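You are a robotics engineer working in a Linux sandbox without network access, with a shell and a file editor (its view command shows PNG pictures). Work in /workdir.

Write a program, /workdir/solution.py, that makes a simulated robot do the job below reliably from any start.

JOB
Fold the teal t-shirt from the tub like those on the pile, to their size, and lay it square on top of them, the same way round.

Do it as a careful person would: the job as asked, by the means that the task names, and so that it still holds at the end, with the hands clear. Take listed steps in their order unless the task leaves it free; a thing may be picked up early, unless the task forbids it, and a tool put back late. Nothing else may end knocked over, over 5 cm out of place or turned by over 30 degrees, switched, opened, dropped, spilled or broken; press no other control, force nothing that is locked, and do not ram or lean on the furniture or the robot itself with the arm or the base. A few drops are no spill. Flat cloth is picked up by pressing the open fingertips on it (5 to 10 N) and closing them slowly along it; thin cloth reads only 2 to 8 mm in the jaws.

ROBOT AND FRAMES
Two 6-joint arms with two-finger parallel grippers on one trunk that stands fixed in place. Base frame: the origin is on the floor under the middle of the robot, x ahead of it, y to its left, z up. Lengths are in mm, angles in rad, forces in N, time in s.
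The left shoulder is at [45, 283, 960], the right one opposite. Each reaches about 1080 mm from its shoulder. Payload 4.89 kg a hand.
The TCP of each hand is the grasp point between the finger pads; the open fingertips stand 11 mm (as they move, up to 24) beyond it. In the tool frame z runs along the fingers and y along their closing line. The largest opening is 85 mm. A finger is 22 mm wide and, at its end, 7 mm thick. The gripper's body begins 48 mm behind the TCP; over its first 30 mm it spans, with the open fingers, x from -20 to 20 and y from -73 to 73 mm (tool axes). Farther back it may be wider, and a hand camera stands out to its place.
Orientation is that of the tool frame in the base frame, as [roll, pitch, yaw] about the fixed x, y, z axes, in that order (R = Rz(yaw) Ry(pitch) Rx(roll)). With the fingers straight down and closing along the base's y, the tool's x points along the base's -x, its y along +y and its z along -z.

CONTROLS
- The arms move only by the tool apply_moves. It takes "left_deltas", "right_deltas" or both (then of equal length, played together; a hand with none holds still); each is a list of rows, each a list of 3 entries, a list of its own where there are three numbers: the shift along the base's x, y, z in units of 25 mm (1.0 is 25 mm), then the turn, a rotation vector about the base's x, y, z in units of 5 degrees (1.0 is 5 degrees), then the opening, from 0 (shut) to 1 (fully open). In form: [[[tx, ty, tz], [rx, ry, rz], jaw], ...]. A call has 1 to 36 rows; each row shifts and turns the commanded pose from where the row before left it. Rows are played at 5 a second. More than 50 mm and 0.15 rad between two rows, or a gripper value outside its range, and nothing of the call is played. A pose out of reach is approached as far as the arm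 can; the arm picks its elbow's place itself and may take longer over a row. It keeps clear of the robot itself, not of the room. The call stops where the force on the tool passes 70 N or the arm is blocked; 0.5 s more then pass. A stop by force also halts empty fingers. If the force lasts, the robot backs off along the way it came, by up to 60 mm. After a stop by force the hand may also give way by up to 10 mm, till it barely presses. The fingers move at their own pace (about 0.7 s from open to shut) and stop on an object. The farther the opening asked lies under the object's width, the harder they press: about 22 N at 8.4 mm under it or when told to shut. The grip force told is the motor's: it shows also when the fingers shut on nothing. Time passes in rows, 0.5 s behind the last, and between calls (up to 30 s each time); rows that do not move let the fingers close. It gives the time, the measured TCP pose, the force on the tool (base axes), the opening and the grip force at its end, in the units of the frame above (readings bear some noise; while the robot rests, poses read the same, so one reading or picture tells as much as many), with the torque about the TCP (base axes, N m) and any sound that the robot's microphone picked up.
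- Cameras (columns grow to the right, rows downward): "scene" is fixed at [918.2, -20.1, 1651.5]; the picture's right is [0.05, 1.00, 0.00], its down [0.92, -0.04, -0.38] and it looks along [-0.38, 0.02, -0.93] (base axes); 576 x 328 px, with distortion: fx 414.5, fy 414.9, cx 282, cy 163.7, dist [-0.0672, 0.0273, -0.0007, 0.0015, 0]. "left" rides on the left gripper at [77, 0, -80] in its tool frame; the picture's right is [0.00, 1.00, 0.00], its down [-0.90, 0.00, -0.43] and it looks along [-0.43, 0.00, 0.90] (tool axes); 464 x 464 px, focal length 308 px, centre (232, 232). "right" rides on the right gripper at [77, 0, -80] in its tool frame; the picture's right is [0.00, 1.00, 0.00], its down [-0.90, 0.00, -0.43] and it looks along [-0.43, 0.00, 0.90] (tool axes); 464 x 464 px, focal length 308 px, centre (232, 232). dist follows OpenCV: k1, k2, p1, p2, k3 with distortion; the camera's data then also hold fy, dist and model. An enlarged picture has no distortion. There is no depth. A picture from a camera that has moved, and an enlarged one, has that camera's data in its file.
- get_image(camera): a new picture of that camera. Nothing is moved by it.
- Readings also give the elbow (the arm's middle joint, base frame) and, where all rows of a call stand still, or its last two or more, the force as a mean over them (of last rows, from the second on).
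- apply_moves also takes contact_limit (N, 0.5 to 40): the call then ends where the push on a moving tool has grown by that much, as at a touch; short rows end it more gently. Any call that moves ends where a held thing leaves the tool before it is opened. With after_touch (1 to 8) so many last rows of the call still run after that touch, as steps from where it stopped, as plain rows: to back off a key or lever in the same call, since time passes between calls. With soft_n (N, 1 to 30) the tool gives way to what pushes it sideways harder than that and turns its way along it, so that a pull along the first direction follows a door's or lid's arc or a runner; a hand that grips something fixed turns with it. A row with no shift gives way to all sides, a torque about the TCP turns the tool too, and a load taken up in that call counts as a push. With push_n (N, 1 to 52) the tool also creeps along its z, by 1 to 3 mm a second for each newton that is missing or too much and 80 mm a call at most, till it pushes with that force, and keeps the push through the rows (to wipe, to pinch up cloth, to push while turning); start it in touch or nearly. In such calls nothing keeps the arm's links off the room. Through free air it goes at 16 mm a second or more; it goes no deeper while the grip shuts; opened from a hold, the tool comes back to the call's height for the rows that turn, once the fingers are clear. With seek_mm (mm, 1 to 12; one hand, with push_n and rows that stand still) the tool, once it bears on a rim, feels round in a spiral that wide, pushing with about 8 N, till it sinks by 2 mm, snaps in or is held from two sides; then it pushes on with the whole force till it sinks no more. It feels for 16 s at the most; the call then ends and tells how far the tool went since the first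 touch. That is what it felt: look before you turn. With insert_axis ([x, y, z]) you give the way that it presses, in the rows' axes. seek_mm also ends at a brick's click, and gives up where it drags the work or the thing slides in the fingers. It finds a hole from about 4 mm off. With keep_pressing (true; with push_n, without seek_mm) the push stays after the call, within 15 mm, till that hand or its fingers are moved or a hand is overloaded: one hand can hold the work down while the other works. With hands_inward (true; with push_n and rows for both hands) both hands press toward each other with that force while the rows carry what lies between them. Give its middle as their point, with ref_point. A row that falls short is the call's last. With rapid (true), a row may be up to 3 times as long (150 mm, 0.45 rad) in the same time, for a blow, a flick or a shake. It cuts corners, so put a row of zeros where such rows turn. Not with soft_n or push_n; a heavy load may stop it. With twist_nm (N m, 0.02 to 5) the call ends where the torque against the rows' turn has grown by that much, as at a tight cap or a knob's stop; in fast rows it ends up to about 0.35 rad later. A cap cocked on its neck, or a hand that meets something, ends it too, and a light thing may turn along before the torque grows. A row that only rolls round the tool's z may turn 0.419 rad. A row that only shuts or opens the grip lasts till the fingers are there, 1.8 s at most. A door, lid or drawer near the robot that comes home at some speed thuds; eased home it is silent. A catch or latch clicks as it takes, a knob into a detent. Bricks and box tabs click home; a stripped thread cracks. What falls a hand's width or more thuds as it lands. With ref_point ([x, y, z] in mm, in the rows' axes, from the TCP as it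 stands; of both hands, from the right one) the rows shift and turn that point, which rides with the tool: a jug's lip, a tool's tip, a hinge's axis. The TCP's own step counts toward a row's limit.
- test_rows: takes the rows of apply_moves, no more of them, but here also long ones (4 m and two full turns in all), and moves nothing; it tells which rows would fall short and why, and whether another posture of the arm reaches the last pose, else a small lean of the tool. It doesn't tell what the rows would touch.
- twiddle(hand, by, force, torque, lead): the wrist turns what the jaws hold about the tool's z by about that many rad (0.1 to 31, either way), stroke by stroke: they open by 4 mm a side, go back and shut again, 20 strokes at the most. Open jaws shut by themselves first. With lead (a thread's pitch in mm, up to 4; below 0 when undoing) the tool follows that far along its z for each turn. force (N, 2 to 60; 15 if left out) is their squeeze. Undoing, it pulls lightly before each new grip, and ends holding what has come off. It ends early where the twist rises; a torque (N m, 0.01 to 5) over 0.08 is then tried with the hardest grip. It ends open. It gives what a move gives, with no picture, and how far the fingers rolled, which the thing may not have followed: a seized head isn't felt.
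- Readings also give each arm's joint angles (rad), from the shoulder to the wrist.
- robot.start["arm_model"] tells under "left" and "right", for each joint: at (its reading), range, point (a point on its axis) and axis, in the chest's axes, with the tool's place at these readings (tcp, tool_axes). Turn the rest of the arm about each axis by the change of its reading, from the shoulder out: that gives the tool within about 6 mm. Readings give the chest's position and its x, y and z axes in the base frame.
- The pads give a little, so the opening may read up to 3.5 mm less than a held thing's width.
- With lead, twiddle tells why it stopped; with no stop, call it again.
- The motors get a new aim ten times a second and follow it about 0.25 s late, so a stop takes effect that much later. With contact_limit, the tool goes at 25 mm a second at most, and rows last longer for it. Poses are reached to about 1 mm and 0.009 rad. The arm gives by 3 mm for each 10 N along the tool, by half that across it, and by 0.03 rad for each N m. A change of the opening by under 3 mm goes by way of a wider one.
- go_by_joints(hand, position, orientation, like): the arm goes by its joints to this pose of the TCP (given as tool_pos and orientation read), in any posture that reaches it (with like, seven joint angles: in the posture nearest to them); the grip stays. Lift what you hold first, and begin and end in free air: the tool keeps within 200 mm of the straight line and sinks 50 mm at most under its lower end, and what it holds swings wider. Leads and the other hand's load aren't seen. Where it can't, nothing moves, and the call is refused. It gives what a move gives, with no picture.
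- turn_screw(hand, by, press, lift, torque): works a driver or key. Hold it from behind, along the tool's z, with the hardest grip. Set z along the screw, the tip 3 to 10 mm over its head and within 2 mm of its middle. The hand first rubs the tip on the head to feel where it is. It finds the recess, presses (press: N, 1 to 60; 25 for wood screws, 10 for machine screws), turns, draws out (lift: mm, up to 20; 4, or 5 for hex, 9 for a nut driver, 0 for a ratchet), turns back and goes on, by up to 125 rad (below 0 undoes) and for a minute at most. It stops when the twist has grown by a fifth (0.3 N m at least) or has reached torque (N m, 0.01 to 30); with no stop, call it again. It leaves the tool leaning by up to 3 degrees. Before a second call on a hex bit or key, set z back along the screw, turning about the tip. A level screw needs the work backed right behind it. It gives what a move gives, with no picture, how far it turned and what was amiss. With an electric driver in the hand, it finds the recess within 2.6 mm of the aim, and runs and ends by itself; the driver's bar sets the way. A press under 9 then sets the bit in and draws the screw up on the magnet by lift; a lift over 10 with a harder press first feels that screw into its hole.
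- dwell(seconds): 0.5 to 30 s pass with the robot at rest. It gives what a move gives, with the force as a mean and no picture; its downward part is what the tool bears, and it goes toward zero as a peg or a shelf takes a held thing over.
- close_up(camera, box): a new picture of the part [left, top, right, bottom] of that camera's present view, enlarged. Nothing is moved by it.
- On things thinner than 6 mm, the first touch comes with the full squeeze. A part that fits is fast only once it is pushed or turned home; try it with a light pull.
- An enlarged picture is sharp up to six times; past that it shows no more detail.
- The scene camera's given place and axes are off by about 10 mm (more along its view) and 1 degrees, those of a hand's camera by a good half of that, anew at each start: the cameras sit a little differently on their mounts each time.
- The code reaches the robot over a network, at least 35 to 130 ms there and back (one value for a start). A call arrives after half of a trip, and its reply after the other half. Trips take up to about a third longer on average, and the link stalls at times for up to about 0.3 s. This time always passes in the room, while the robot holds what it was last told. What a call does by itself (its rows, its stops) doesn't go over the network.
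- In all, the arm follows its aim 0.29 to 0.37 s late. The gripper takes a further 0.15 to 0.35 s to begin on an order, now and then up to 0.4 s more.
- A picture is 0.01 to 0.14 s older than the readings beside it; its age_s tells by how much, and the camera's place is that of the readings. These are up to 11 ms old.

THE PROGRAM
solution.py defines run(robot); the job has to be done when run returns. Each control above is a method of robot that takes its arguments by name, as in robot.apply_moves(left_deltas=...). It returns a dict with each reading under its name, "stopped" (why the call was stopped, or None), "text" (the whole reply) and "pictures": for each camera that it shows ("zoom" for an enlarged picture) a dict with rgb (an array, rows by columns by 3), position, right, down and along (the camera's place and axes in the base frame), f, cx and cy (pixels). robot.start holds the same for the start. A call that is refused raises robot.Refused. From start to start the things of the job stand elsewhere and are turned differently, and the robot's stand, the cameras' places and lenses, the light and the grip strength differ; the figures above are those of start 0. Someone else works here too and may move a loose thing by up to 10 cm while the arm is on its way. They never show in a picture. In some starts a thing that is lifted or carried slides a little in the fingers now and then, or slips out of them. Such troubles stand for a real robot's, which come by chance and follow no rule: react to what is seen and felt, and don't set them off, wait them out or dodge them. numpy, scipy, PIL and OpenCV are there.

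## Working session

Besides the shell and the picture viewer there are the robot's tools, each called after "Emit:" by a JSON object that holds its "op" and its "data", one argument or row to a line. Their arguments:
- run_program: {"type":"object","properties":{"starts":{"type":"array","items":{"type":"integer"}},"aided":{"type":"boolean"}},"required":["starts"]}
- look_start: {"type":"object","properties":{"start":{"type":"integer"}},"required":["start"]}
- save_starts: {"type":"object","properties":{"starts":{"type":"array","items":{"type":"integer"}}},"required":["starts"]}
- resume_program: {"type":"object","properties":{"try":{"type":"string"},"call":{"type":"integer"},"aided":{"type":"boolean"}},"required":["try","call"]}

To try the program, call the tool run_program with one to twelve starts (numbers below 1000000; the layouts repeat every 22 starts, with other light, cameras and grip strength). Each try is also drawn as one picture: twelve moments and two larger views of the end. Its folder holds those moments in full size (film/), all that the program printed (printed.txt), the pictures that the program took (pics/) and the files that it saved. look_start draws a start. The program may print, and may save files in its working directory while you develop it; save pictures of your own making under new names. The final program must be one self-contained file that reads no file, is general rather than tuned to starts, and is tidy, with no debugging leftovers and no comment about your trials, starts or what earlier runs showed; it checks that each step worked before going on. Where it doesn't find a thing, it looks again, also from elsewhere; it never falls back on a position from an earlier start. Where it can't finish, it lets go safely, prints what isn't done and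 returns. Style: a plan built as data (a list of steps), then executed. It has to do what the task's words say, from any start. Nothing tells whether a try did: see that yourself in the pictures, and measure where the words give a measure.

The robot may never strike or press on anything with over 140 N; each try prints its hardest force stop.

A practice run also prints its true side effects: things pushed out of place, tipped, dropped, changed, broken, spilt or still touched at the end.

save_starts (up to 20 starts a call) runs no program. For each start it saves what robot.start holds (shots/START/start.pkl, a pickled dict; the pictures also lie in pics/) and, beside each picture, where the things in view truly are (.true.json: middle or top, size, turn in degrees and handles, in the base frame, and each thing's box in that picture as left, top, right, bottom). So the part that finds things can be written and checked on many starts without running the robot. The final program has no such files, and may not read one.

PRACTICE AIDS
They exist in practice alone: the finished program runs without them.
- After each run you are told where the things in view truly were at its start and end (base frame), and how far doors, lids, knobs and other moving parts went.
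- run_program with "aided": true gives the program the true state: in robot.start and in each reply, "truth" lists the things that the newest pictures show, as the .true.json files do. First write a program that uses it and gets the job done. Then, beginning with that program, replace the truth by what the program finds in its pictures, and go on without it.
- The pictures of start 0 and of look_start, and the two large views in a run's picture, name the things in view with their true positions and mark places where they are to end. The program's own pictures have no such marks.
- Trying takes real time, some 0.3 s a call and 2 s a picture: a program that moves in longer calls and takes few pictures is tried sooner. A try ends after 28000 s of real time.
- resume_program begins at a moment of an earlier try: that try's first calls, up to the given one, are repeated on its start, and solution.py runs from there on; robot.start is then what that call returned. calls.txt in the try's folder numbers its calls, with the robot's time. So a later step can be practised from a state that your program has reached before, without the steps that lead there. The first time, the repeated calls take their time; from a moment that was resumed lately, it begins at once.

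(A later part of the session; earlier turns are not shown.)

```bash
cd /workdir; cat src/dev.py src/x_unfold.py; cat dry.py; cat t_opt.py
```

```text
# ---------------------------------------------------------------- development only
import time, pickle, traceback
T0=time.time()
def log(*a):
    with open('log.txt','a') as f: print(*a,file=f)
class Spy:
    def __init__(s,robot):
        s.r=robot; s.start=robot.start; s.Refused=robot.Refused; s.n=0; s.truth=robot.start.get('truth')
    def shirt(s):
        for t in s.truth or []:
            if 'shirt' in t['name']: return t
    def tub(s):
        for t in s.truth or []:
            if 'tub' in t['name']: return t
    def sb(s):
        t=s.shirt()
        return '' if t is None else str((np.array(t['own_corners']+[t['neck']],int).tolist(),int(t['top_z']),t['lies_open'])).replace(' ','')
    def apply_moves(s,**kw):
        r=s.r.apply_moves(**kw); s.n+=1; s.truth=r.get('truth') or s.truth
        hs=[h for h in('left','right') if h+'_deltas' in kw]
        extra=[l[:150] for l in r['text'].split('\n')[1:] if ': [' not in l and '_width' not in l and 'grasp_f' not in l and not l.startswith('t: ')]
        log(f"#{s.n} t={r['t']} real={time.time()-T0:.0f} n={len(kw[hs[0]+'_deltas'])}",*[k for k in kw if 'deltas' not in k and k!='rapid'],*[f"{h[0]}={np.round(r[h+'_tool_pos']).astype(int).tolist()} F={np.round(r[h+'_force']).astype(int).tolist()} w={r[h+'_width']}".replace(', ',',') for h in hs],(r['stopped'] or '')[:60],*extra,s.sb())
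        return r
    def get_image(s,camera):
        r=s.r.get_image(camera=camera); s.n+=1; s.truth=r.get('truth') or s.truth; log(f'#{s.n} pic {camera}'); return r
    def close_up(s,camera,box):
        r=s.r.close_up(camera=camera,box=box); s.n+=1; s.truth=r.get('truth') or s.truth; log(f'#{s.n} zoom {camera}'); return r

POS={0: [589.8, 225.3, 1105.8], 1: [602.6, 201.7, 1040.3], 2: [536.4, 163.0, 1105.2], 3: [628.3, 174.5, 1070.3], 4: [594.2, 372.1, 1064.0], 5: [494.7, 430.7, 1089.5], 6: [622.2, 210.0, 1104.7], 7: [577.0, 420.2, 1087.1], 8: [570.7, 548.6, 1089.4], 9: [570.9, 311.9, 1012.9], 10: [639.9, 365.2, 1043.6], 11: [557.5, 318.2, 1062.0], 12: [488.9, 488.7, 1046.4], 13: [584.3, 327.6, 1095.8], 14: [506.2, 332.2, 1028.2], 15: [509.2, 234.2, 1095.6], 16: [652.2, 300.2, 1031.6], 17: [542.2, 142.6, 1069.4], 18: [511.4, 230.0, 1107.8], 19: [557.8, 54.7, 1069.7], 20: [532.6, 174.7, 1103.3], 21: [526.3, 323.5, 1019.4], 22: [673.8, 333.4, 1078.9], 23: [611.2, 199.0, 1024.4]}
def which(robot): return min(POS,key=lambda k:np.linalg.norm(np.array(POS[k])-robot.start['left_tool_pos']))
def tell(b,c): log('BODY score',round(b.score,2),'W',round(b.frame.width),'L',round(b.frame.length),'way',round(bearing(b.frame.way)),'area',round(c.area),'print',c.shows_print,'sleeves',[len(v)*16 for v in b.sleeves.values()])
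def run(robot):
    k=which(robot); robot=Spy(robot); j=Job(robot); log(k)
    try: experiment(j,k,[0,1,3,5,7,8,9,12,13,19,20,21,k].index(k))
    except Exception: log(traceback.format_exc())
def experiment(j,k,i):
    j.survey(); j.park_tub(); T=j.table; W=j.work
    log('mounts',j.mounts,T.z,T.low)
    c=j.see_shirt(T.places['shirt'],height=480)
    ok=T.holds(c.outline,30); r=np.linalg.norm(c.outline-c.middle,axis=1)
    pick=[]
    for n in range(3):
        e=c.outline[np.argmax(np.where(ok,r,0))]; pick.append(e); ok&=np.linalg.norm(c.outline-e,axis=1)>70
    log('picks',np.round(pick).tolist(),i%3)
    j.pinch({LEFT:c.tip(pick[i%3])})
    s,e=j.trail()
    c=j.see_shirt((s+e)/2,release=[LEFT])
    j.pinch({LEFT:c.tip(c.end_toward(s-e))})
    s,e=j.trail()
    c=j.see_shirt(e+unit(s-e)*440,height=430,yaw=bearing(e-s),hand=RIGHT)
    j.pinch({RIGHT:c.tip(c.end_toward(s-e))})
    span=np.linalg.norm(j.arms.at(LEFT)-j.arms.at(RIGHT),axis=0) if 0 else np.linalg.norm((j.arms.at(LEFT)-j.arms.at(RIGHT))[:2])
    log('span',span,j.lay(1,span-40,380))
    c=j.see_shirt(release=[LEFT]); log('area',c.area)
    j.pinch({LEFT:c.tip(c.end_toward(-W.way))})
    log('span',j.lay(1,340,420))
    c=j.see_shirt(release=[LEFT,RIGHT]); b=Body(c); tell(b,c)
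    if b.score<.75: return
    rank=lambda s:W.local(b.corners[s])@[-.5,1]
    sl=max((-1,1),key=rank); F=b.frame; spots={}
    for h,s in((LEFT,sl),(RIGHT,-sl)):
        spots[h]=c.tip(b.corners[s]) if i%2 else (b.corners[s]+F.way*17-s*left_of(F.way)*17,bearing(F.way))
    way=-sl*(-1 if c.shows_print else 1)
    j.pinch(spots); log('way',way,'span',j.lay(way,np.linalg.norm(spots[LEFT][0]-spots[RIGHT][0])-35,440))
    c=j.see_shirt(release=[LEFT,RIGHT]); b=Body(c); tell(b,c); F=b.frame
    if b.score<.85 or c.shows_print: return
    half=j.pile.width/2; ax=bearing(F.way); v=(i//2)%2
    for n,s in enumerate((-1,1)):
        P=F.local(b.sleeves[s])
        if len(P)<60: continue
        t=s*P[:,1]; q=P[t>F.width/2+.45*(t.max()-F.width/2)].mean(0)
        j.turn_over({LEFT:(F.point(*q),ax+90*v)},{LEFT:F.point(q[0],s*(2*half+6)-q[1])},drop=12+4*n)
        j.arms.move({LEFT:[raised(j.arms.at(LEFT),70)]},release={LEFT:.35}); j.holding.clear()
    c=j.see_shirt(); al,ac=F.local(c.outline).T
    for s in(-1,1):
        q=F.local(c.outline[np.argmax(np.where(al<130,s*ac-al,-1e9))])+[20,-s*14]; log('corner',q)
        j.turn_over({LEFT:(F.point(*q),ax+90*v)},{LEFT:F.point(q[0],s*(2*half+6)-q[1])},arc=1,lean=40,opening=.4)
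        j.arms.move({LEFT:[raised(j.arms.at(LEFT),70)]},release={LEFT:.35}); j.holding.clear()
    c=j.see_shirt(); S=box_round(c.outline,F.way); log('strip',S.length,S.width)
    d=-1 if (i//4)%2 else 1   # 1: hem goes over
    j.turn_over({LEFT:(S.point(-d*(S.length/2-22)),bearing(S.way))},{LEFT:S.point(d*(S.length/2-26))},drop=18,arc=.7,lean=25)
    c=j.see_shirt(S.point(d*110),height=480,release=[LEFT]); B=box_round(c.outline,S.way*d); log('packet',B.length,B.width)
    j.pinch({LEFT:(B.point(B.length/2-24),bearing(B.way))},opening=.55)
    p=j.arms.at(LEFT); P=j.pile; L=B.length-24
    turn=bearing(P.way)-bearing(B.way)+(180 if d==1 else 0)
    yaw=wrist_yaw(LEFT,P.middle,p[3]+turn); log('yaws',p[3],yaw)
    top=j.pile_z
    j.carry({LEFT:[tips_at(B.point(0),T.z+L*.8,p[3]),tips_at(B.point(-B.length/2+30),top+L+40,p[3]),tips_at(P.point(-P.length/2-10),top+L+40,yaw)]},rest=2)
    j.picture(LEFT)
    j.carry({LEFT:[tips_at(P.point(-P.length/2+10),top+L,yaw),tips_at(P.point(-P.length/2+L*.55),top+L*.62,yaw),tips_at(P.point(P.length/2-45),top+55,yaw),tips_at(P.point(P.length/2-24),top+12,yaw)]},30)
    c=j.see_shirt(P.middle,top,height=420,yaw=bearing(outward(LEFT,P.middle)),release=[LEFT]); B=box_round(c.outline,P.way)
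    log('final',B.length,B.width,P.local(B.middle),bearing(B.way)-bearing(P.way))
    j.return_tub()
"""kinematic stand-in with drawn pictures, to catch slips of the pen and reach problems before a real try"""
import sys,os,importlib.util,numpy as np,pickle,json,glob,cv2,inspect
from scipy.spatial.transform import Rotation as Rot
import lib; from viz import loadpic
sp=importlib.util.spec_from_file_location('s','solution.py'); S=importlib.util.module_from_spec(sp); sp.loader.exec_module(S)
TB=pickle.load(open('tb.pkl','rb'))
TEE=np.array([(-220,-160),(55,-160),(50,-205),(150,-250),(205,-150),(220,-60),(220,60),(205,150),(150,250),(50,205),(55,160),(-220,160)],float)
def rect(l,w): return np.array([(-l,-w),(l,-w),(l,w),(-l,w)])/2
class Fake:
    class Refused(Exception): pass
    def __init__(s,k,script):
        s.k=k; s.script=script
        s.start=pickle.load(open(f'shots/{k}/start.pkl','rb')); s.st=dict(s.start); s.st['text']='t'; s.n=0; s.calls=0
        P=[loadpic(f) for f in sorted(glob.glob(f'runs/010_start{k}/pics/*_left.png'))[1:]]; s.P=P[:5]+[P[5],P[7]]+P[-2:]
        s.tub=S.Box(*TB[k]['tub'],240,190); s.shape=None; s.minsep=1e9
    def apply_moves(s,**kw):
        s.calls+=1; bad=set(); tr={}
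        for h in('left','right'):
            rows=kw.get(h+'_deltas')
            p=np.array(s.st[h+'_tool_pos'],float);R=Rot.from_euler('xyz',s.st[h+'_orientation']);m=3 if kw.get('rapid') else 1
            tr[h]=[p-R.apply([0,0,240])]
            if rows is None: continue
            assert 1<=len(rows)<=36; json.dumps(rows)
            if kw.get('contact_limit',9)<=3 and len(kw)>2: rows=rows[:len(rows)//3]
            q0=lib.ik(h,p,R.as_matrix()); tr[h]=[]
            for d,w,j in rows:
                assert np.linalg.norm(d)*25<=50*m and np.radians(np.linalg.norm(w)*5)<=.15*m and 0<=j<=1,(d,w,j)
                p+=np.array(d)*25;R=Rot.from_rotvec(np.array(w)*5,degrees=True)*R; tr[h].append(p-R.apply([0,0,240]))
                r=lib.ik(h,p,R.as_matrix())
                if r is None: bad.add((h,'none')); continue
                q,st=r
                for nm,c in dict(stretch=st>.99,q4=q[3]>2.8,q5=not -1.1<q[4]<4.7,q6=not .3<q[5]<2.84,q7=abs(q[6])>3.0 or (q0 and abs(q[6]-q0[0][6])>2),q2=not -1.6<q[1]<1.9,low=p[2]<752,near=p[0]<230).items():
                    if c: bad.add((h,nm))
                q0=r
            if kw.get('push_n'): p[2]-=6
            s.st[h+'_tool_pos']=p.tolist();s.st[h+'_orientation']=R.as_euler('xyz').tolist();s.st[h+'_width']=max(4,j*85);n=len(rows)
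        sep=np.linalg.norm(np.array(tr['left'])-np.array(tr['right']),axis=1).min()
        if sep<260: bad.add(('wrists',round(sep)))
        if bad: print(s.k,'call',s.calls,[f.function for f in inspect.stack()[1:8] if f.function not in('play','move','apply_moves','run','<module>')],bad,np.round(s.st['left_tool_pos']),np.round(s.st['right_tool_pos']))
        s.st['t']=round(s.st['t']+n*.2+.7+(1.8 if kw.get('push_n') else 0),1); return dict(s.st)
    def get_image(s,camera):
        s.n+=1
        if s.n<=len(s.P): return {'pictures':{camera:s.P[s.n-1]}}
        p=np.array(s.st[camera+'_tool_pos']);R=Rot.from_euler('xyz',s.st[camera+'_orientation'])
        c=dict(position=p+R.apply([77,0,-80]),right=R.apply([0,1,0]),down=R.apply([-.903,0,-.429]),along=R.apply([-.429,0,.903]),f=308.2,cx=232.,cy=232.)
        im=np.zeros((464,464,3),np.uint8); im[:]=(160,128,88)
        for xy,z,col in s.script(s,[f for f in inspect.stack()[1:12]]):
            cv2.fillPoly(im,[(np.nan_to_num(lib.project(c,np.c_[xy,np.full(len(xy),z)]))*8).astype(np.int32)],col,cv2.LINE_AA,3)
        c['rgb']=im; return {'pictures':{camera:c}}
TEAL=(60,140,135)
def put(B,xy): return np.array([B.point(*q) for q in xy])
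def script(s,stack):
    j=[f.frame.f_locals['self'] for f in stack if isinstance(f.frame.f_locals.get('self'),S.Job)][0]; W=j.work; T=j.table
    if any(f.function=='see_tub' for f in stack):
        if hasattr(j,'tub_park'): s.tub=S.Box(j.tub_park,(1,0),240,190)
        return [(put(s.tub,rect(240,190)),810,(230,230,230))]
    s.i=getattr(s,'i',-1)+1; sg=s.sg
    line=S.Box(T.low+(290,440),(240,540),0,0); lz=np.array([(-230,0),(-100,60),(230,10),(230,-10),(-100,-60)])
    F=S.Box(W.point(15*sg),W.way*-sg,0,0)
    seq=[put(S.Box(TB[s.k]['shirt'],(1,1),0,0),rect(200,150)),put(line,lz),put(line,lz),put(W,np.array([(235,240),(235,-240),(-80,0)])),put(S.Box(W.point(70),W.way,0,0),TEE),put(F,TEE),
      put(F,np.array([(-220,-160),(50,-100),(220,-100),(220,100),(50,100),(-220,160)])),put(F,rect(440,200)),put(S.Box(F.point(110*s.d),F.way,0,0),rect(225,200)),put(F,rect(9,9)),put(j.pile,rect(225,200))]
    out=[(seq[s.i],744,TEAL)]
    if s.i==4 and sg==1: out.append((put(S.Box(W.point(140),W.way,0,0),rect(60,60)),744,(230,230,220)))
    return out
if __name__=='__main__':
  if os.path.exists('log.txt'): os.remove('log.txt')
  L=[0,1,3,5,7,8,9,12,13,19,20,21]
  for k in map(int,sys.argv[1:]):
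    for sg in(1,-1):
        f=Fake(k,script); f.sg=sg; f.d=-1 if (L.index(k)//4)%2 else 1; S.run(f); print(k,sg,'t',f.st['t'],'pics',f.n)
import numpy as np,pickle,itertools
exec(open('src/a_arms.py').read()+open('src/b_sight.py').read()+open('src/c_table.py').read())
import lib
TB=pickle.load(open('tb.pkl','rb'))
def links(h,p):
    """points along the arm with radii"""
    R=tool_turn(p).as_matrix(); r=lib.ik(h,p[:3],R); q=r[0]; s=1 if h==LEFT else -1
    az=-q[0]; e=np.array([np.cos(az),np.sin(az),0]); l=np.array([-e[1],e[0],0]); up=np.array([0,0,1.]); B=np.array([60,420,960.])
    d1=np.sin(q[1])*e+np.cos(q[1])*up; d2=np.sin(q[1]+q[3])*e+np.cos(q[1]+q[3])*up
    S=B-138*l; E=S+425*d1; E2=E+131*l; W1=E2+392*d2; W2=W1-127*l
    M=np.array([1,s,1]); pts=[(B-100*up)*M,B*M,S*M,E*M,E2*M,W1*M,W2*M,p[:3]-242*R[:,2],p[:3]-60*R[:,2]]
    rad=[65,65,62,60,48,45,45,48]
    P=[];Q=[]
    for a,b,r in zip(pts,pts[1:],rad):
        for t in np.linspace(0,1,7): P.append(a+(b-a)*t);Q.append(r)
    return np.array(P),np.array(Q)
def gap(pl,pr):
    A,a=links(LEFT,pl);B,b=links(RIGHT,pr); return (np.linalg.norm(A[:,None]-B,axis=2)-a[:,None]-b).min()
if __name__=='__main__':
  for th in(0,-15,-30):
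   print('theta',th,'gap for R start position, span 480 / 300, height 440')
   for y in(150,250,350,450):
    row=[]
    for x in(250,300,350,400,450):
        b=left_of(heading(th)); o=[]
        for span in(480,300):
            pr=leant_into_reach(RIGHT,tips_at((x,y),1180,th+90,12*b)); pl=leant_into_reach(LEFT,tips_at((x,y)+b*span,1180,th-90,-12*b)); o.append(gap(pl,pr))
        row.append(f'{x}:{o[0]:4.0f}/{o[1]:4.0f}')
    print(y,*row)
  print('pinch both at the table, span 280')
  for th in(0,-30):
   for y in(150,250,350,450):
    b=left_of(heading(th)); print(th,y,*[f"{x}:{gap(leant_into_reach(LEFT,tips_at((x,y)+b*280,740,th-90,-8*b)),leant_into_reach(RIGHT,tips_at((x,y),740,th+90,8*b))):4.0f}" for x in(250,300,350,400,450)])
```

```bash
cd /workdir; cat lib.py | head -120; ls runs; cat viz.py mont.py; cat t_map.py
```

```text
import numpy as np, cv2, pickle, time
from scipy.spatial.transform import Rotation as Rot
def log(*a):
    with open('log.txt','a') as f: print(*a,file=f)
def rpy2R(o): return Rot.from_euler('xyz',o).as_matrix()
def down(yaw=0,pitch=0,roll=0):
    """tool straight down, turned by yaw (deg) about z; pitch>0 leans fingers forward (along turned x)"""
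    R0=np.diag([-1.,1,-1])
    return Rot.from_euler('z',yaw,degrees=True).as_matrix()@Rot.from_euler('y',-pitch,degrees=True).as_matrix()@Rot.from_euler('x',roll,degrees=True).as_matrix()@R0
class Arms:
    def __init__(s,robot):
        s.r=robot; s.last=robot.start
        s.p={h:np.array(robot.start[h+'_tool_pos'],float) for h in('left','right')}
        s.R={h:rpy2R(robot.start[h+'_orientation']) for h in('left','right')}
        s.j={h:(1.0 if robot.start[h+'_width']>70 else 0.0) for h in('left','right')}
        s.log=[]
    def sync(s,h):
        s.p[h]=np.array(s.last[h+'_tool_pos'],float); s.R[h]=rpy2R(s.last[h+'_orientation'])
    def rows(s,h,p=None,R=None,j=None,n=1):
        p=s.p[h] if p is None else np.array(p,float); R=s.R[h] if R is None else R; j=s.j[h] if j is None else j
        d=(p-s.p[h])/n/25; w=Rot.from_matrix(R@s.R[h].T).as_rotvec(degrees=True)/n/5
        out=[[d.tolist(),w.tolist(),float(j)] for _ in range(n)]
        s.p[h]=p;s.R[h]=R;s.j[h]=j
        return out
    def need(s,h,p=None,R=None,j=None,step=45):
        p=s.p[h] if p is None else np.array(p,float); R=s.R[h] if R is None else R
        return int(max(1,np.ceil(np.linalg.norm(p-s.p[h])/step),np.ceil(np.linalg.norm(Rot.from_matrix(R@s.R[h].T).as_rotvec())/0.14)))
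    def play(s,rows,**kw):
        n=len(next(iter(rows.values())))
        for i in range(0,n,36):
            s.last=s.r.apply_moves(**{h+'_deltas':v[i:i+36] for h,v in rows.items()},**kw)
            if s.last['stopped']: log('STOP',s.last['stopped']); break
        for h in rows:
            e=np.linalg.norm(np.array(s.last[h+'_tool_pos'])-s.p[h])
            if e>6: log('off',h,round(e),[l for l in s.last['text'].split('\n') if ': [' not in l and '_width' not in l and 'grasp_f' not in l])
            if s.last['stopped'] or e>6 or kw: s.sync(h)
        return s.last
    def go(s,step=45,n=1,kw={},**t):
        n=max([n]+[s.need(h,*v,step=step) for h,v in t.items()])
        return s.play({h:s.rows(h,*v,n=n) for h,v in t.items()},**kw)
    def snap(s,cam,name=None):
        r=s.r.get_image(camera=cam)
        return r['pictures'][cam]
def project(c,P):
    d=np.asarray(P,float)-c['position']
    z=d@c['along']; z=np.where(z>1,z,np.nan)
    x=d@c['right']/z; y=d@c['down']/z
    if 'dist' in c and c['dist'] is not None:
        k1,k2,p1,p2,k3=c['dist']; r2=x*x+y*y; k=1+k1*r2+k2*r2*r2+k3*r2**3
        x,y=x*k+2*p1*x*y+p2*(r2+2*x*x), y*k+p1*(r2+2*y*y)+2*p2*x*y
    return np.stack([c['f']*x+c['cx'],c.get('fy',c['f'])*y+c['cy']],-1)
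def backproj(c,uv,z):
    uv=np.asarray(uv,float); x=(uv[...,0]-c['cx'])/c['f']; y=(uv[...,1]-c['cy'])/c.get('fy',c['f'])
    if 'dist' in c:
        q=cv2.undistortPoints(np.stack([x,y],-1).reshape(-1,1,2),np.eye(3),np.array(c['dist'],float)).reshape(uv.shape); x,y=q[...,0],q[...,1]
    d=x[...,None]*c['right']+y[...,None]*c['down']+c['along']
    return c['position']+d*((z-c['position'][2])/d[...,2])[...,None]

def brief(r,h='left'):
    t=(r.get('truth') or [{}])
    return f"t={r['t']} {h} p={r[h+'_tool_pos']} F={r[h+'_force']} w={r[h+'_width']} g={r[h+'_grasp_force']} stop={r['stopped']} "+' | '.join(l for l in r['text'].split('\n')[1:] if ': [' not in l and '_width' not in l and 'grasp_f' not in l)
def shirt(r):
    for t in r.get('truth') or []:
        if 'shirt' in t['name']: return t
def aim(h,eye,target,up=(0,0,1)):
    """TCP pose that puts the hand camera at eye looking at target; picture top toward up"""
    eye=np.array(eye,float); al=np.array(target,float)-eye; al/=np.linalg.norm(al)
    dn=-np.array(up,float); dn-=al*(dn@al); dn/=np.linalg.norm(dn); rt=np.cross(dn,al)
    C=np.array([[0,1,0],[-.903,0,-.429],[-.429,0,.903]]).T
    R=np.stack([rt,dn,al],1)@C.T
    R=Rot.from_matrix(R).as_matrix()
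    return eye-R@np.array([77,0,-80.]),R
def ik(h,p,R):
    """joint angles and the share of full stretch; None where there is no solution"""
    p=np.array(p,float); R=np.array(R,float)
    if h=='right':
        M=np.diag([1.,-1,1]); p=M@p; R=M@R@M
    W=p-242*R[:,2]-[60,420,960]; r=np.hypot(W[0],W[1])
    if r<140: return None
    az=np.arctan2(W[1],W[0])+np.arcsin(134/r)
    e=np.array([np.cos(az),np.sin(az),0]); l=np.array([-e[1],e[0],0]); up=np.array([0,0,1.])
    z=R[:,2]; th=np.arctan2(-(z@e),-z[2])
    u=np.cos(th)*e-np.sin(th)*up
    E=W-100*u; a,b=E@e,E[2]; d=np.hypot(a,b)
    q4=np.arccos(np.clip((d*d-425**2-392**2)/(2*425*392),-1,1))
    q2=np.arctan2(a,b)-np.arctan2(392*np.sin(q4),425+392*np.cos(q4))
    q6=np.pi/2+np.arcsin(np.clip(z@l,-1,1))
    q7=np.arctan2(-(R[:,1]@u),-(R[:,0]@u))
    return np.array([-az,q2,0,q4,q2+q4-th,q6,q7]),d/817
def orient(zdir,xdir):
    z=np.array(zdir,float);z/=np.linalg.norm(z);x=np.array(xdir,float);x=x-z*(x@z);x/=np.linalg.norm(x)
    return np.stack([x,np.cross(z,x),z],1)
POS={0: [589.8, 225.3, 1105.8], 1: [602.6, 201.7, 1040.3], 2: [536.4, 163.0, 1105.2], 3: [628.3, 174.5, 1070.3], 4: [594.2, 372.1, 1064.0], 5: [494.7, 430.7, 1089.5], 6: [622.2, 210.0, 1104.7], 7: [577.0, 420.2, 1087.1], 8: [570.7, 548.6, 1089.4], 9: [570.9, 311.9, 1012.9], 10: [639.9, 365.2, 1043.6], 11: [557.5, 318.2, 1062.0], 12: [488.9, 488.7, 1046.4], 13: [584.3, 327.6, 1095.8], 14: [506.2, 332.2, 1028.2], 15: [509.2, 234.2, 1095.6], 16: [652.2, 300.2, 1031.6], 17: [542.2, 142.6, 1069.4], 18: [511.4, 230.0, 1107.8], 19: [557.8, 54.7, 1069.7], 20: [532.6, 174.7, 1103.3], 21: [526.3, 323.5, 1019.4], 22: [673.8, 333.4, 1078.9], 23: [611.2, 199.0, 1024.4]}
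def which(robot): return min(POS,key=lambda k:np.linalg.norm(np.array(POS[k])-robot.start['left_tool_pos']))
def thing(r,n):
    for t in r.get('truth') or []:
        if n in t['name']: return t
def sb(r):
    s=shirt(r)
    return None if s is None else (np.array(s['own_corners']+[s['neck']],int).tolist(),s['top_z'],s['lies_open'])
Z=[[0,0,0],[0,0,0]]
def pinch(a,h,xy,R,j=0.5,zt=740,force=7):
    p=np.array([xy[0],xy[1],zt+0.])
    a.go(**{h:(p-R[:,2]*120,R,j)})
    a.go(step=25,**{h:(p-R[:,2]*32,R,j)})
    rows=[Z+[j]]*5+[Z+[float(x)] for x in np.linspace(j,0,6)[1:]]+[Z+[0]]*2
    a.j[h]=0
    r=a.play({h:rows},push_n=force); log('pinch',brief(r,h)); return r
002_start1
004_start0
005_start0
005_start1
005_start10
005_start2
005_start3
005_start4
005_start5
005_start6
005_start7
005_start8
005_start9
006_start11
006_start12
006_start13
006_start14
006_start15
006_start16
006_start17
006_start18
006_start19
006_start20
006_start21
007_start0
008_start1
008_start17
008_start19
008_start2
008_start20
008_start3
008_start4
008_start6
009_start1
009_start12
009_start14
009_start15
009_start17
009_start18
009_start19
009_start2
009_start20
009_start3
009_start6
009_start8
010_start0
010_start1
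010_start12
010_start13
010_start19
010_start20
010_start21
010_start3
010_start5
010_start7
010_start8
010_start9
from lib import *
import json,glob,os
def loadpic(f):
    c=json.load(open(f.replace('.png','.json')))
    for k in('position','right','down','along'): c[k]=np.array(c[k],float)
    c['rgb']=cv2.imread(f)[...,::-1].copy(); return c
def ortho(c,z=740,x0=150,x1=1200,y0=-450,y1=1450,res=4):
    # picture: up = +x, left = +y
    X,Y=np.meshgrid(np.arange(x1,x0,-res),np.arange(y1,y0,-res),indexing='ij')
    uv=project(c,np.stack([X,Y,np.full(X.shape,z)],-1)).astype(np.float32)
    uv=np.nan_to_num(uv,nan=-5)
    im=cv2.remap(c['rgb'],uv[...,0]-.5,uv[...,1]-.5,cv2.INTER_LINEAR)
    return im
import cv2,numpy as np,sys
def mont(files,out,cols=3,w=None,label=True):
    ims=[cv2.imread(f) if isinstance(f,str) else f for f in files]
    H=max(i.shape[0] for i in ims);W=max(i.shape[1] for i in ims)
    res=[]
    for f,i in zip(files,ims):
        c=np.zeros((H,W,3),np.uint8);c[:i.shape[0],:i.shape[1]]=i
        if w: c=cv2.resize(c,(w,int(H*w/W)),interpolation=cv2.INTER_AREA if w<W else cv2.INTER_CUBIC)
        if label and isinstance(f,str): cv2.putText(c,'/'.join(f.split('/')[-3::2])[-30:],(3,12),0,0.4,(0,255,255),1)
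        res.append(c)
    while len(res)%cols: res.append(res[0]*0)
    cv2.imwrite(out,np.vstack([np.hstack(res[i:i+cols]) for i in range(0,len(res),cols)]))
if __name__=='__main__':
    mont(sys.argv[3:],'pics/m.png',int(sys.argv[1]),int(sys.argv[2]) or None)
exec(open('src/a_arms.py').read()+open('src/b_sight.py').read()+open('src/c_table.py').read())
from viz import loadpic
from mont import mont
import glob,pickle,json,time
def pics(k,run='010'): return [loadpic(f) for f in sorted(glob.glob(f'runs/{run}_start{k}/pics/*_left.png'))[1:]]
ims=[];TB={}
for k in (0,1,3,5,7,8,9,12,13,19,20,21):
    t0=time.process_time()
    mount=np.zeros(6); P=pics(k); V=[View(c,mount) for c in P[:5]]
    X=calibrate(V,mount); T=Table(V,X)
    tr=json.load(open(f'shots/{k}/pics/000_scene.true.json'))['things'][1]
    v=min(V,key=lambda v:np.linalg.norm(v.told_place[:2]-T.places['tub']))
    tub=find_tub(T,v,T.places['tub'])
    W=[View(c,mount) for c in (P[5],P[7])]; X=calibrate(V+W,mount); z1=T.z; T=Table(V,X)
    pile,pz=find_pile(T,W,X,T.places['pile'])
    tk=T.chart.xy[T.taken]-T.low; bl=tk[tk[:,0]>500]
    print(k,z1,T.z,T.low,T.high-T.low,'tub',(tub.middle-tr['centre'][:2]).round(),round(bearing(tub.way)-tr['yaw'],1),round(tub.length),round(tub.width),'uv',(tub.middle-T.low).round(),'pile',(pile.middle-T.low).round(),round(bearing(pile.way),1),round(pile.length),round(pile.width),round(pz-T.z),round(pz),'blue',bl.min(0),round(time.process_time()-t0,1))
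    TB[k]=dict(low=T.low,high=T.high,tub=(tub.middle,tub.way),pile=(pile.middle,pile.way),shirt=T.places['shirt'])
    ch=Chart(pile.middle-200,pile.middle+200,pz,1); im=ch.draw(W[1])[0][...,::-1].copy()
    q=np.array([pile.point(a*pile.length/2,b*pile.width/2) for a,b in((1,1),(1,-1),(-1,-1),(-1,1))]); cv2.polylines(im,[(q-ch.low)[:,::-1].round().astype(np.int32)],True,(0,255,0))
    cv2.circle(im,tuple((pile.point(pile.length/2)-ch.low)[::-1].astype(int).tolist()),4,(255,255,0)); ims.append(im[::-1,::-1].copy())
mont(ims,'pics/m.png',4,400); pickle.dump(TB,open('tb.pkl','wb'))
```

View /workdir/start0/pics/000_scene.png

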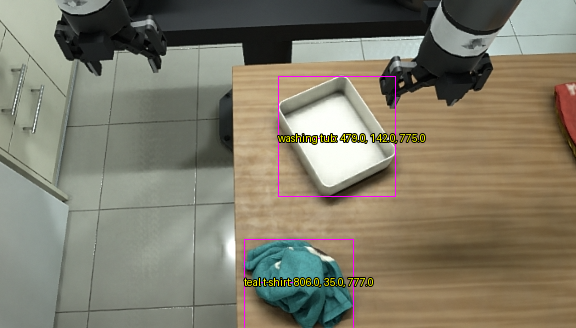

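```bash
cd /workdir; ls runs/009_start1 runs/009_start1/pics runs/009_start1/film; cat runs/009_start1/log.txt | cut -c1-260; cat e2.py; python3 -c "
import pickle,numpy as np
TB=pickle.load(open('tb.pkl','rb'))
for k,v in TB.items(): print(k,v['low'],'tub',np.round(v['tub'][0]-v['low']),round(np.degrees(np.arctan2(*v['tub'][1][::-1]))),'shirt',np.round(v['shirt']-v['low']),'pile',np.round(v['pile'][0]-v['low']),round(np.degrees(np.arctan2(*v['pile'][1][::-1]))))
"
```

```text
runs/009_start1:
calls.txt
film
film.png
log.txt
pics
printed.txt
solution.py

runs/009_start1/film:
00_0s.png
01_7s.png
02_22s.png
03_27s.png
04_33s.png
05_47s.png
06_53s.png
07_67s.png
08_67s.png
09_70s.png
10_80s.png
11_80s.png

runs/009_start1/pics:
000_left.json
000_left.png
000_right.json
000_right.png
000_scene.json
000_scene.png
006_right.json
006_right.png
009_right.json
009_right.png
011_right.json
011_right.png
013_right.json
013_right.png
016_right.json
016_right.png
021_left.json
021_left.png
024_left.json
024_left.png
026_left.json
026_left.png
028_left.json
028_left.png
031_left.json
031_left.png
033_left.json
033_left.png
034_right.json
034_right.png
035_scene.json
035_scene.png
040_left.json
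040_left.png
041_right.json
041_right.png
047_scene.json
047_scene.png
049_left.json
049_left.png
050_right.json
050_right.png
051_scene.json
051_scene.png
056_left.json
056_left.png
057_zoom.json
057_zoom.png
058_scene.json
058_scene.png
1 Tue Dec 22 04:45:56 2026
#1 t=1.9 real=2 n=6 l=[772, 19, 959] F=[-0.3, -0.2, 0.3] w=59.2 g=0.0 r=[480, 15, 1198] F=[-0.3, -0.1, -0.2] w=85.0 g=0.0  ([[745, -59, 742], [747, 28, 741], [875, 20, 741], [687, -21, 742], [855, 87, 742]], 869.0, 0.16)
#2 t=3.7 real=21 n=5 l=[772, 19, 835] F=[-0.6, -0.3, 0.4] w=59.2 g=0.0  ([[745, -59, 741], [747, 28, 741], [875, 20, 741], [687, -21, 742], [855, 87, 743]], 841.0, 0.16)
#3 t=7.4 real=103 n=4 l=[772, 19, 835] F=[0.3, 0.3, -0.8] w=5.8 g=22.2  ([[745, -60, 742], [747, 28, 741], [875, 20, 741], [687, -21, 742], [855, 88, 744]], 843.0, 0.16)
#4 t=12.2 real=187 n=20 l=[700, 88, 1520] F=[0.5, -0.1, -0.8] w=5.8 g=22.7  ([[784, 22, 1350], [719, 53, 1383], [779, 104, 1233], [747, -8, 1247], [689, 80, 1243]], 1544.0, 0.1)
#6 t=14.0 real=215 n=5 r=[599, -116, 1198] F=[0.5, 0.1, -0.1] w=85.0 g=0.1  ([[784, 22, 1350], [720, 54, 1383], [780, 106, 1233], [749, -7, 1247], [691, 80, 1242]], 1544.0, 0.1)
tip [ 693.   32. 1248.] len 271.9000000000001
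#8 t=15.6 real=243 n=3 r=[628, -58, 1249] F=[-0.3, 0.5, 0.4] w=85.0 g=0.0  ([[785, 23, 1350], [720, 54, 1383], [779, 106, 1233], [749, -7, 1247], [691, 81, 1242]], 1544.0, 0.1)
#10 t=17.4 real=276 n=5 r=[698, 39, 1248] F=[0.3, 0.2, 0.5] w=85.0 g=0.1  ([[785, 22, 1351], [723, 57, 1383], [783, 115, 1235], [762, 7, 1245], [699, 95, 1243]], 1544.0, 0.09)
#12 t=22.2 real=351 n=4 r=[698, 39, 1247] F=[-0.2, 0.1, -0.3] w=3.0 g=33.7  ([[785, 30, 1348], [722, 65, 1382], [794, 121, 1239], [737, 47, 1239], [706, 106, 1243]], 1544.0, 0.08)
#14 t=24.9 real=394 n=9 r=[610, -32, 1400] F=[0.0, -0.1, -0.8] w=3.0 g=33.7 l=[569, 162, 1400] F=[-0.3, -0.2, -0.5] w=5.8 g=21.7  ([[617, 120, 1205], [562, 106, 1260], [573, 195, 1098], [633, -33, 1372], [623, 11, 1245]], 1430.0, 0.14)
#15 t=27.4 real=432 n=4 l=[570, 162, 1400] F=[0.9, 0.0, 0.5] w=85.5 g=0.0  ([[641, -60, 1048], [613, -29, 887], [646, -75, 983], [634, -32, 1372], [677, -53, 1261]], 1426.0, 0.11)
#16 t=31.3 real=475 n=16 l=[472, 67, 1068] F=[-0.3, 0.4, -0.5] w=85.5 g=0.2 r=[700, 89, 1521] F=[-0.2, 0.0, -1.4] w=3.0 g=33.7  ([[741, 101, 1178], [727, 140, 1021], [749, 96, 1110], [729, 96, 1502], [771, 81, 1392]], 1548.0, 0.1)
#18 t=33.2 real=492 n=5 l=[521, 234, 1067] F=[-0.4, 0.2, 0.9] w=85.5 g=0.1  ([[739, 102, 1178], [717, 141, 1021], [746, 98, 1110], [729, 96, 1502], [771, 83, 1391]], 1548.0, 0.11)
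tip [ 713.  143. 1048.] len 472.5
#20 t=34.9 real=509 n=3 l=[618, 198, 1050] F=[0.8, -0.3, -0.6] w=85.5 g=0.1  ([[740, 100, 1178], [721, 141, 1021], [748, 96, 1110], [729, 95, 1502], [772, 82, 1392]], 1548.0, 0.1)
#22 t=36.7 real=530 n=5 l=[720, 139, 1047] F=[-0.9, -0.5, -1.1] w=85.5 g=0.0  ([[741, 100, 1178], [732, 134, 1022], [749, 96, 1110], [729, 95, 1502], [772, 82, 1392]], 1548.0, 0.1)
#24 t=43.1 real=604 n=4 l=[721, 140, 1047] F=[0.2, 0.0, 0.3] w=2.1 g=12.1  ([[743, 99, 1178], [764, 127, 1031], [751, 96, 1110], [728, 96, 1501], [773, 85, 1392]], 1548.0, 0.1)
diag 476.7576428333372
#26 t=46.9 real=654 n=15 l=[521, 597, 1199] F=[-0.4, 0.5, -0.6] w=2.1 g=11.8 r=[520, 130, 1199] F=[-0.4, -0.1, -0.7] w=3.0 g=33.8  ([[557, 386, 905], [538, 591, 1159], [522, 428, 871], [544, 128, 1166], [543, 194, 1034]], 1224.0, 0.25)
#30 t=50.7 real=707 n=14 l=[840, 597, 780] F=[0.1, -0.2, 0.2] w=2.1 g=11.6 r=[840, 130, 781] F=[-0.6, -0.3, 0.2] w=3.0 g=34.1  ([[584, 390, 741], [854, 583, 741], [536, 420, 743], [870, 137, 747], [702, 186, 742]], 807.0, 0.47)
#31 t=53.2 real=735 n=4 l=[840, 597, 780] F=[-0.8, -0.2, -0.8] w=51.3 g=0.1  ([[584, 390, 742], [845, 569, 743], [536, 420, 743], [870, 137, 747], [702, 186, 742]], 807.0, 0.47)
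#32 t=55.6 real=764 n=8 l=[599, 420, 1250] F=[-1.2, 0.0, 0.4] w=85.0 g=0.1  ([[584, 389, 742], [843, 576, 742], [536, 420, 743], [871, 136, 747], [703, 186, 742]], 807.0, 0.47)
S2 [536. 420. 743.] -54.48549073871313
#35 t=58.9 real=800 n=12 l=[546, 406, 775] F=[-0.9, 0.1, 0.8] w=42.5 g=0.1  ([[584, 389, 742], [843, 576, 742], [536, 420, 743], [871, 136, 747], [703, 186, 742]], 807.0, 0.47)
#36 t=63.0 real=849 n=9 l=[547, 407, 766] F=[1.3, 1.3, 6.6] w=2.5 g=33.4  ([[583, 389, 741], [842, 576, 742], [539, 418, 744], [871, 136, 747], [703, 186, 742]], 807.0, 0.47)
#37 t=67.3 real=903 n=18 l=[419, 629, 1266] F=[0.1, -0.7, 0.3] w=2.5 g=34.2 r=[420, 210, 1270] F=[0.4, 0.2, -0.6] w=3.0 g=33.6  ([[458, 215, 888], [446, 549, 862], [415, 635, 1240], [429, 215, 1227], [394, 369, 1187]], 1295.0, 0.16)
   err {'left': 4.5, 'right': 0.6}
#39 t=69.7 real=928 n=8 l=[418, 659, 1266] F=[-0.8, -3.5, 0.8] w=2.5 g=33.7 r=[421, 179, 1269] F=[-0.6, 3.3, -0.6] w=3.0 g=33.4 stopped in row 5 (left hand): the force on the tool changed by as much as was asked; the commanded pose now lies on the row's line, 
   err {'left': 39.6, 'right': 39.4}
#43 t=74.3 real=984 n=18 l=[839, 656, 781] F=[0.8, -1.4, -0.3] w=2.5 g=33.7 r=[840, 184, 782] F=[0.6, 1.6, -0.2] w=3.0 g=33.8  ([[540, 231, 742], [500, 545, 743], [837, 658, 755], [839, 190, 747], [819, 370, 748]], 805.0, 0.76)
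#44 t=76.8 real=1009 n=4 l=[840, 656, 781] F=[-0.4, 0.3, 0.9] w=51.0 g=0.0 r=[840, 183, 781] F=[-0.9, 0.4, 1.0] w=50.9 g=0.1  ([[549, 231, 741], [494, 544, 743], [845, 666, 753], [843, 189, 749], [812, 395, 746]], 779.0, 0.8)
#45 t=79.4 real=1022 n=9 l=[620, 418, 1280] F=[0.3, -0.4, 0.3] w=85.1 g=0.1 r=[549, -65, 1100] F=[0.2, 0.2, 0.7] w=50.9 g=0.0  ([[549, 231, 741], [494, 544, 743], [843, 666, 749], [843, 189, 749], [812, 395, 746]], 779.0, 0.8)
def run(robot):
    b=Bot(robot); k=which(robot); log(k,time.ctime())
    sh=shirt(robot.start); c=np.array(sh['centre']); tub=np.array(thing(robot.start,'tub')['centre'])
    if tub[1]>300:
        yaw=thing(robot.start,'tub')['yaw']; g=tub+azv(yaw+90)*92
        b.move(left=[((g[0],g[1],900),down(yaw),.5),((g[0],g[1],790),)]);b.look('left')
        b.grip(left=0)
        b.move(step=30,left=[(b.pos('left')+[0,280,0],),(b.pos('left')+[400,280,0],)]); b.look('left'); b.look('scene'); log(b.last['truth'])
        b.move(step=30,left=[((g[0],g[1]+280,790),),((g[0],g[1],790),)]); b.look('scene'); log(b.last['truth'])
        b.grip(left=.5); b.move(left=((g[0],g[1],1000),)); return
    yc=tub[1]+330
    S=np.array([700,max(0,tub[1]),1520.])
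    AZ={'left':radial('left',S)-2,'right':radial('right',S)+15}
    def viewpose(h,da,z,d=330): return eye_pose([*(S-azv(AZ[h]+da)*d)[:2],z],[S[0],S[1],z+40])
    b.move(step=100,left=[((c[0],c[1],960),down(-30,15),.7)],right=viewpose('right',-35,1150))
    b.move(left=((c[0],c[1],sh['top_z']-35),))
    b.grip(left=0)
    b.move(left=[((c[0]-30,c[1]+30,1150),down(-30,30)),(S,down(AZ['left'],65))],rest=3)
    holder,free='left','right'
    for rep in range(2):
        sg=1 if free=='right' else -1
        v=[b.look(free)]
        b.move(step=100,**{free:viewpose(free,10*sg,1150 if rep==0 else 1020)})
        v.append(b.look(free))
        V=carve(v,S,S[2]); z0=V[:,2].min(); tip=V[(V[:,2]<z0+35)].mean(0); tip[2]=z0+24
        log('tip',tip.round(),'len',b.pos(holder)[2]-tip[2])
        d=azv(AZ[free]); R=down(AZ[free],80 if rep==0 else 70)
        b.move(step=100,**{free:(tip-d*110,R,1)}); b.look(free)
        b.move(**{free:(tip+d*8,)}); b.look(free)
        b.grip(**{free:0}); b.look(free)
        L=np.linalg.norm(b.pos(holder)-b.pos(free))
        if rep==0:
            b.move(**{free:[(tip-d*130+[0,0,120],down(AZ[free],70)),(S-d*150-[0,0,120],down(AZ[free],45))],holder:[(S-azv(AZ[holder])*60-[0,0,40],),(S-azv(AZ[holder])*150-[0,0,120],down(AZ[holder],45))]})
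            b.grip(**{holder:1})
            b.move(**{holder:[(S-azv(AZ[holder])*280-[0,0,120],),viewpose(holder,35,1020)],free:[(S-d*80-[0,0,60],down(AZ[free],60)),(S,down(AZ[free],70))]},rest=3)
            holder,free=free,holder
    log('diag',L)
    yr=yc-50-L/2; yl=yr+L-10
    RR,RL=down(60,25),down(-60,25)
    b.move(left=[(b.pos('left')+[0,150,60],down(-40,55)),((520,yl,1200),RL)],right=[(b.pos('right')+[0,-50,-100],),((520,yr,1200),RR)],rest=2)
    for cam in ('left','right','scene'): b.look(cam)
    b.move(left=[((520,yl,1060),),((780,yl,850),),((840,yl,780),down(-50,35))],right=[((520,yr,1060),),((780,yr,850),),((840,yr,780),RR)])
    b.grip(left=.6)
    b.move(step=100,left=[((780,yl+50,900),),((600,yc,1250),down(0,-20),1)]); b.look('left'); b.look('right')
    sh=shirt(b.last); F=np.array(sh['own_corners']); 
    i=2+np.argmax(np.linalg.norm(F[2:]-b.pos('right'),axis=1)); s2=F[i]; d=unit((np.array(sh['neck'])-s2)*[1,1,0]); yaw=np.degrees(np.arctan2(d[1],d[0]))
    log('S2',s2,yaw)
    press_pinch(b,'left',s2+d*15,down(yaw))
    span=420
    b.move(left=[(b.pos('left')+[0,0,150],),((420,yc+span/2,1270),down(-60,15))],right=[(b.pos('right')+[-50,0,150],),((420,yc-span/2,1270),down(60,25))],rest=2)
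    b.look('scene')
    b.move(step=12,left=(b.pos('left')+[0,70,0],),right=(b.pos('right')-[0,70,0],),kw=dict(contact_limit=3))
    for cam in ('left','right','scene'): b.look(cam)
    yl,yr=b.pos('left')[1]-5,b.pos('right')[1]+5
    b.move(left=[((350,yl,1130),),((740,yl,840),),((840,yl,780),down(-50,25))],right=[((350,yr,1130),),((740,yr,840),),((840,yr,780),)])
    b.grip(left=.6,right=.6)
    b.move(step=100,left=[((800,yl+50,900),),((620,yc,1280),down(0,-20),1)],right=[((800,yr-50,900),),((550,yr-250,1100),)]); b.look('left');b.zoom('left',[82,60,382,360]); b.look('scene')
0 [245. -95.] tub [234. 237.] 24 shirt [570. 117.] pile [229. 919.] 2
1 [ 245. -145.] tub [201. 235.] 10 shirt [532. 141.] pile [247. 983.] 27
3 [ 195. -195.] tub [235. 213.] 9 shirt [469. 163.] pile [269. 964.] 19
5 [245.  55.] tub [242. 267.] 17 shirt [532. 127.] pile [265. 900.] -12
7 [340. 155.] tub [187. 172.] -27 shirt [530. 119.] pile [180. 969.] 8
8 [245. 150.] tub [174. 187.] -22 shirt [459. 146.] pile [190. 981.] -8
9 [340.  55.] tub [249. 260.] 17 shirt [540. 124.] pile [218. 964.] 6
12 [245. 150.] tub [241. 251.] 0 shirt [460. 157.] pile [249. 978.] -14
13 [340. -95.] tub [233. 233.] 30 shirt [463. 143.] pile [243. 934.] 14
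19 [ 195. -295.] tub [182. 224.] -35 shirt [546.  94.] pile [186. 978.] -15
20 [ 245. -195.] tub [178. 201.] -19 shirt [542.  90.] pile [208. 934.] 10
21 [345. -45.] tub [225. 228.] -10 shirt [498. 137.] pile [267. 969.] -8
```

```bash
cd /workdir; python3 t_map.py
```

```text
0 741.0 741.0 [245. -95.] [ 790. 1235.] tub [-0.  0.] -0.1 240 190 uv [234. 237.] pile [229. 919.] 2.0 226 200 36 777 blue [555. 740.] 1.4
1 739.0 740.0 [ 245. -145.] [ 790. 1240.] tub [4. 1.] 0.3 241 191 uv [201. 235.] pile [247. 983.] 26.8 227 201 36 776 blue [555. 740.] 1.3
3 742.0 742.0 [ 195. -195.] [ 790. 1235.] tub [15.  2.] 1.6 225 189 uv [235. 213.] pile [269. 964.] 18.8 228 201 34 776 blue [555. 740.] 1.3
5 740.0 741.0 [245.  55.] [ 790. 1235.] tub [0. 2.] -0.0 241 191 uv [242. 267.] pile [265. 900.] -12.5 226 202 35 776 blue [555. 740.] 1.3
7 738.0 738.0 [340. 155.] [ 795. 1235.] tub [-0.  1.] 0.3 242 192 uv [187. 172.] pile [180. 969.] 7.9 227 201 35 773 blue [560. 740.] 1.2
8 742.0 741.0 [245. 150.] [ 790. 1240.] tub [ 7. -2.] -0.4 227 193 uv [174. 187.] pile [190. 981.] -8.2 226 203 33 774 blue [555. 745.] 1.1
9 743.0 742.0 [340.  55.] [ 795. 1235.] tub [-1.  1.] -0.0 242 192 uv [249. 260.] pile [218. 964.] 6.4 227 203 35 777 blue [560. 740.] 1.2
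12 741.0 740.0 [245. 150.] [ 790. 1240.] tub [0. 0.] -0.1 242 192 uv [241. 251.] pile [249. 978.] -13.9 226 203 34 774 blue [555. 745.] 1.2
13 740.0 742.0 [340. -95.] [ 790. 1235.] tub [-1. -0.] -0.2 241 191 uv [233. 233.] pile [243. 934.] 14.3 227 202 34 776 blue [560. 740.] 1.4
19 742.0 741.0 [ 195. -295.] [ 790. 1270.] tub [2. 2.] 0.7 240 193 uv [182. 224.] pile [186. 978.] -14.6 227 202 33 774 blue [555. 740.] 1.2
20 736.0 739.0 [ 245. -195.] [ 790. 1240.] tub [0. 0.] 0.2 243 195 uv [178. 201.] pile [208. 934.] 10.0 226 201 35 774 blue [555. 740.] 1.3
21 736.0 740.0 [345. -45.] [ 790. 1235.] tub [ -5. -33.] 0.0 240 125 uv [225. 228.] pile [267. 969.] -8.0 226 203 34 774 blue [560. 740.] 1.3
```

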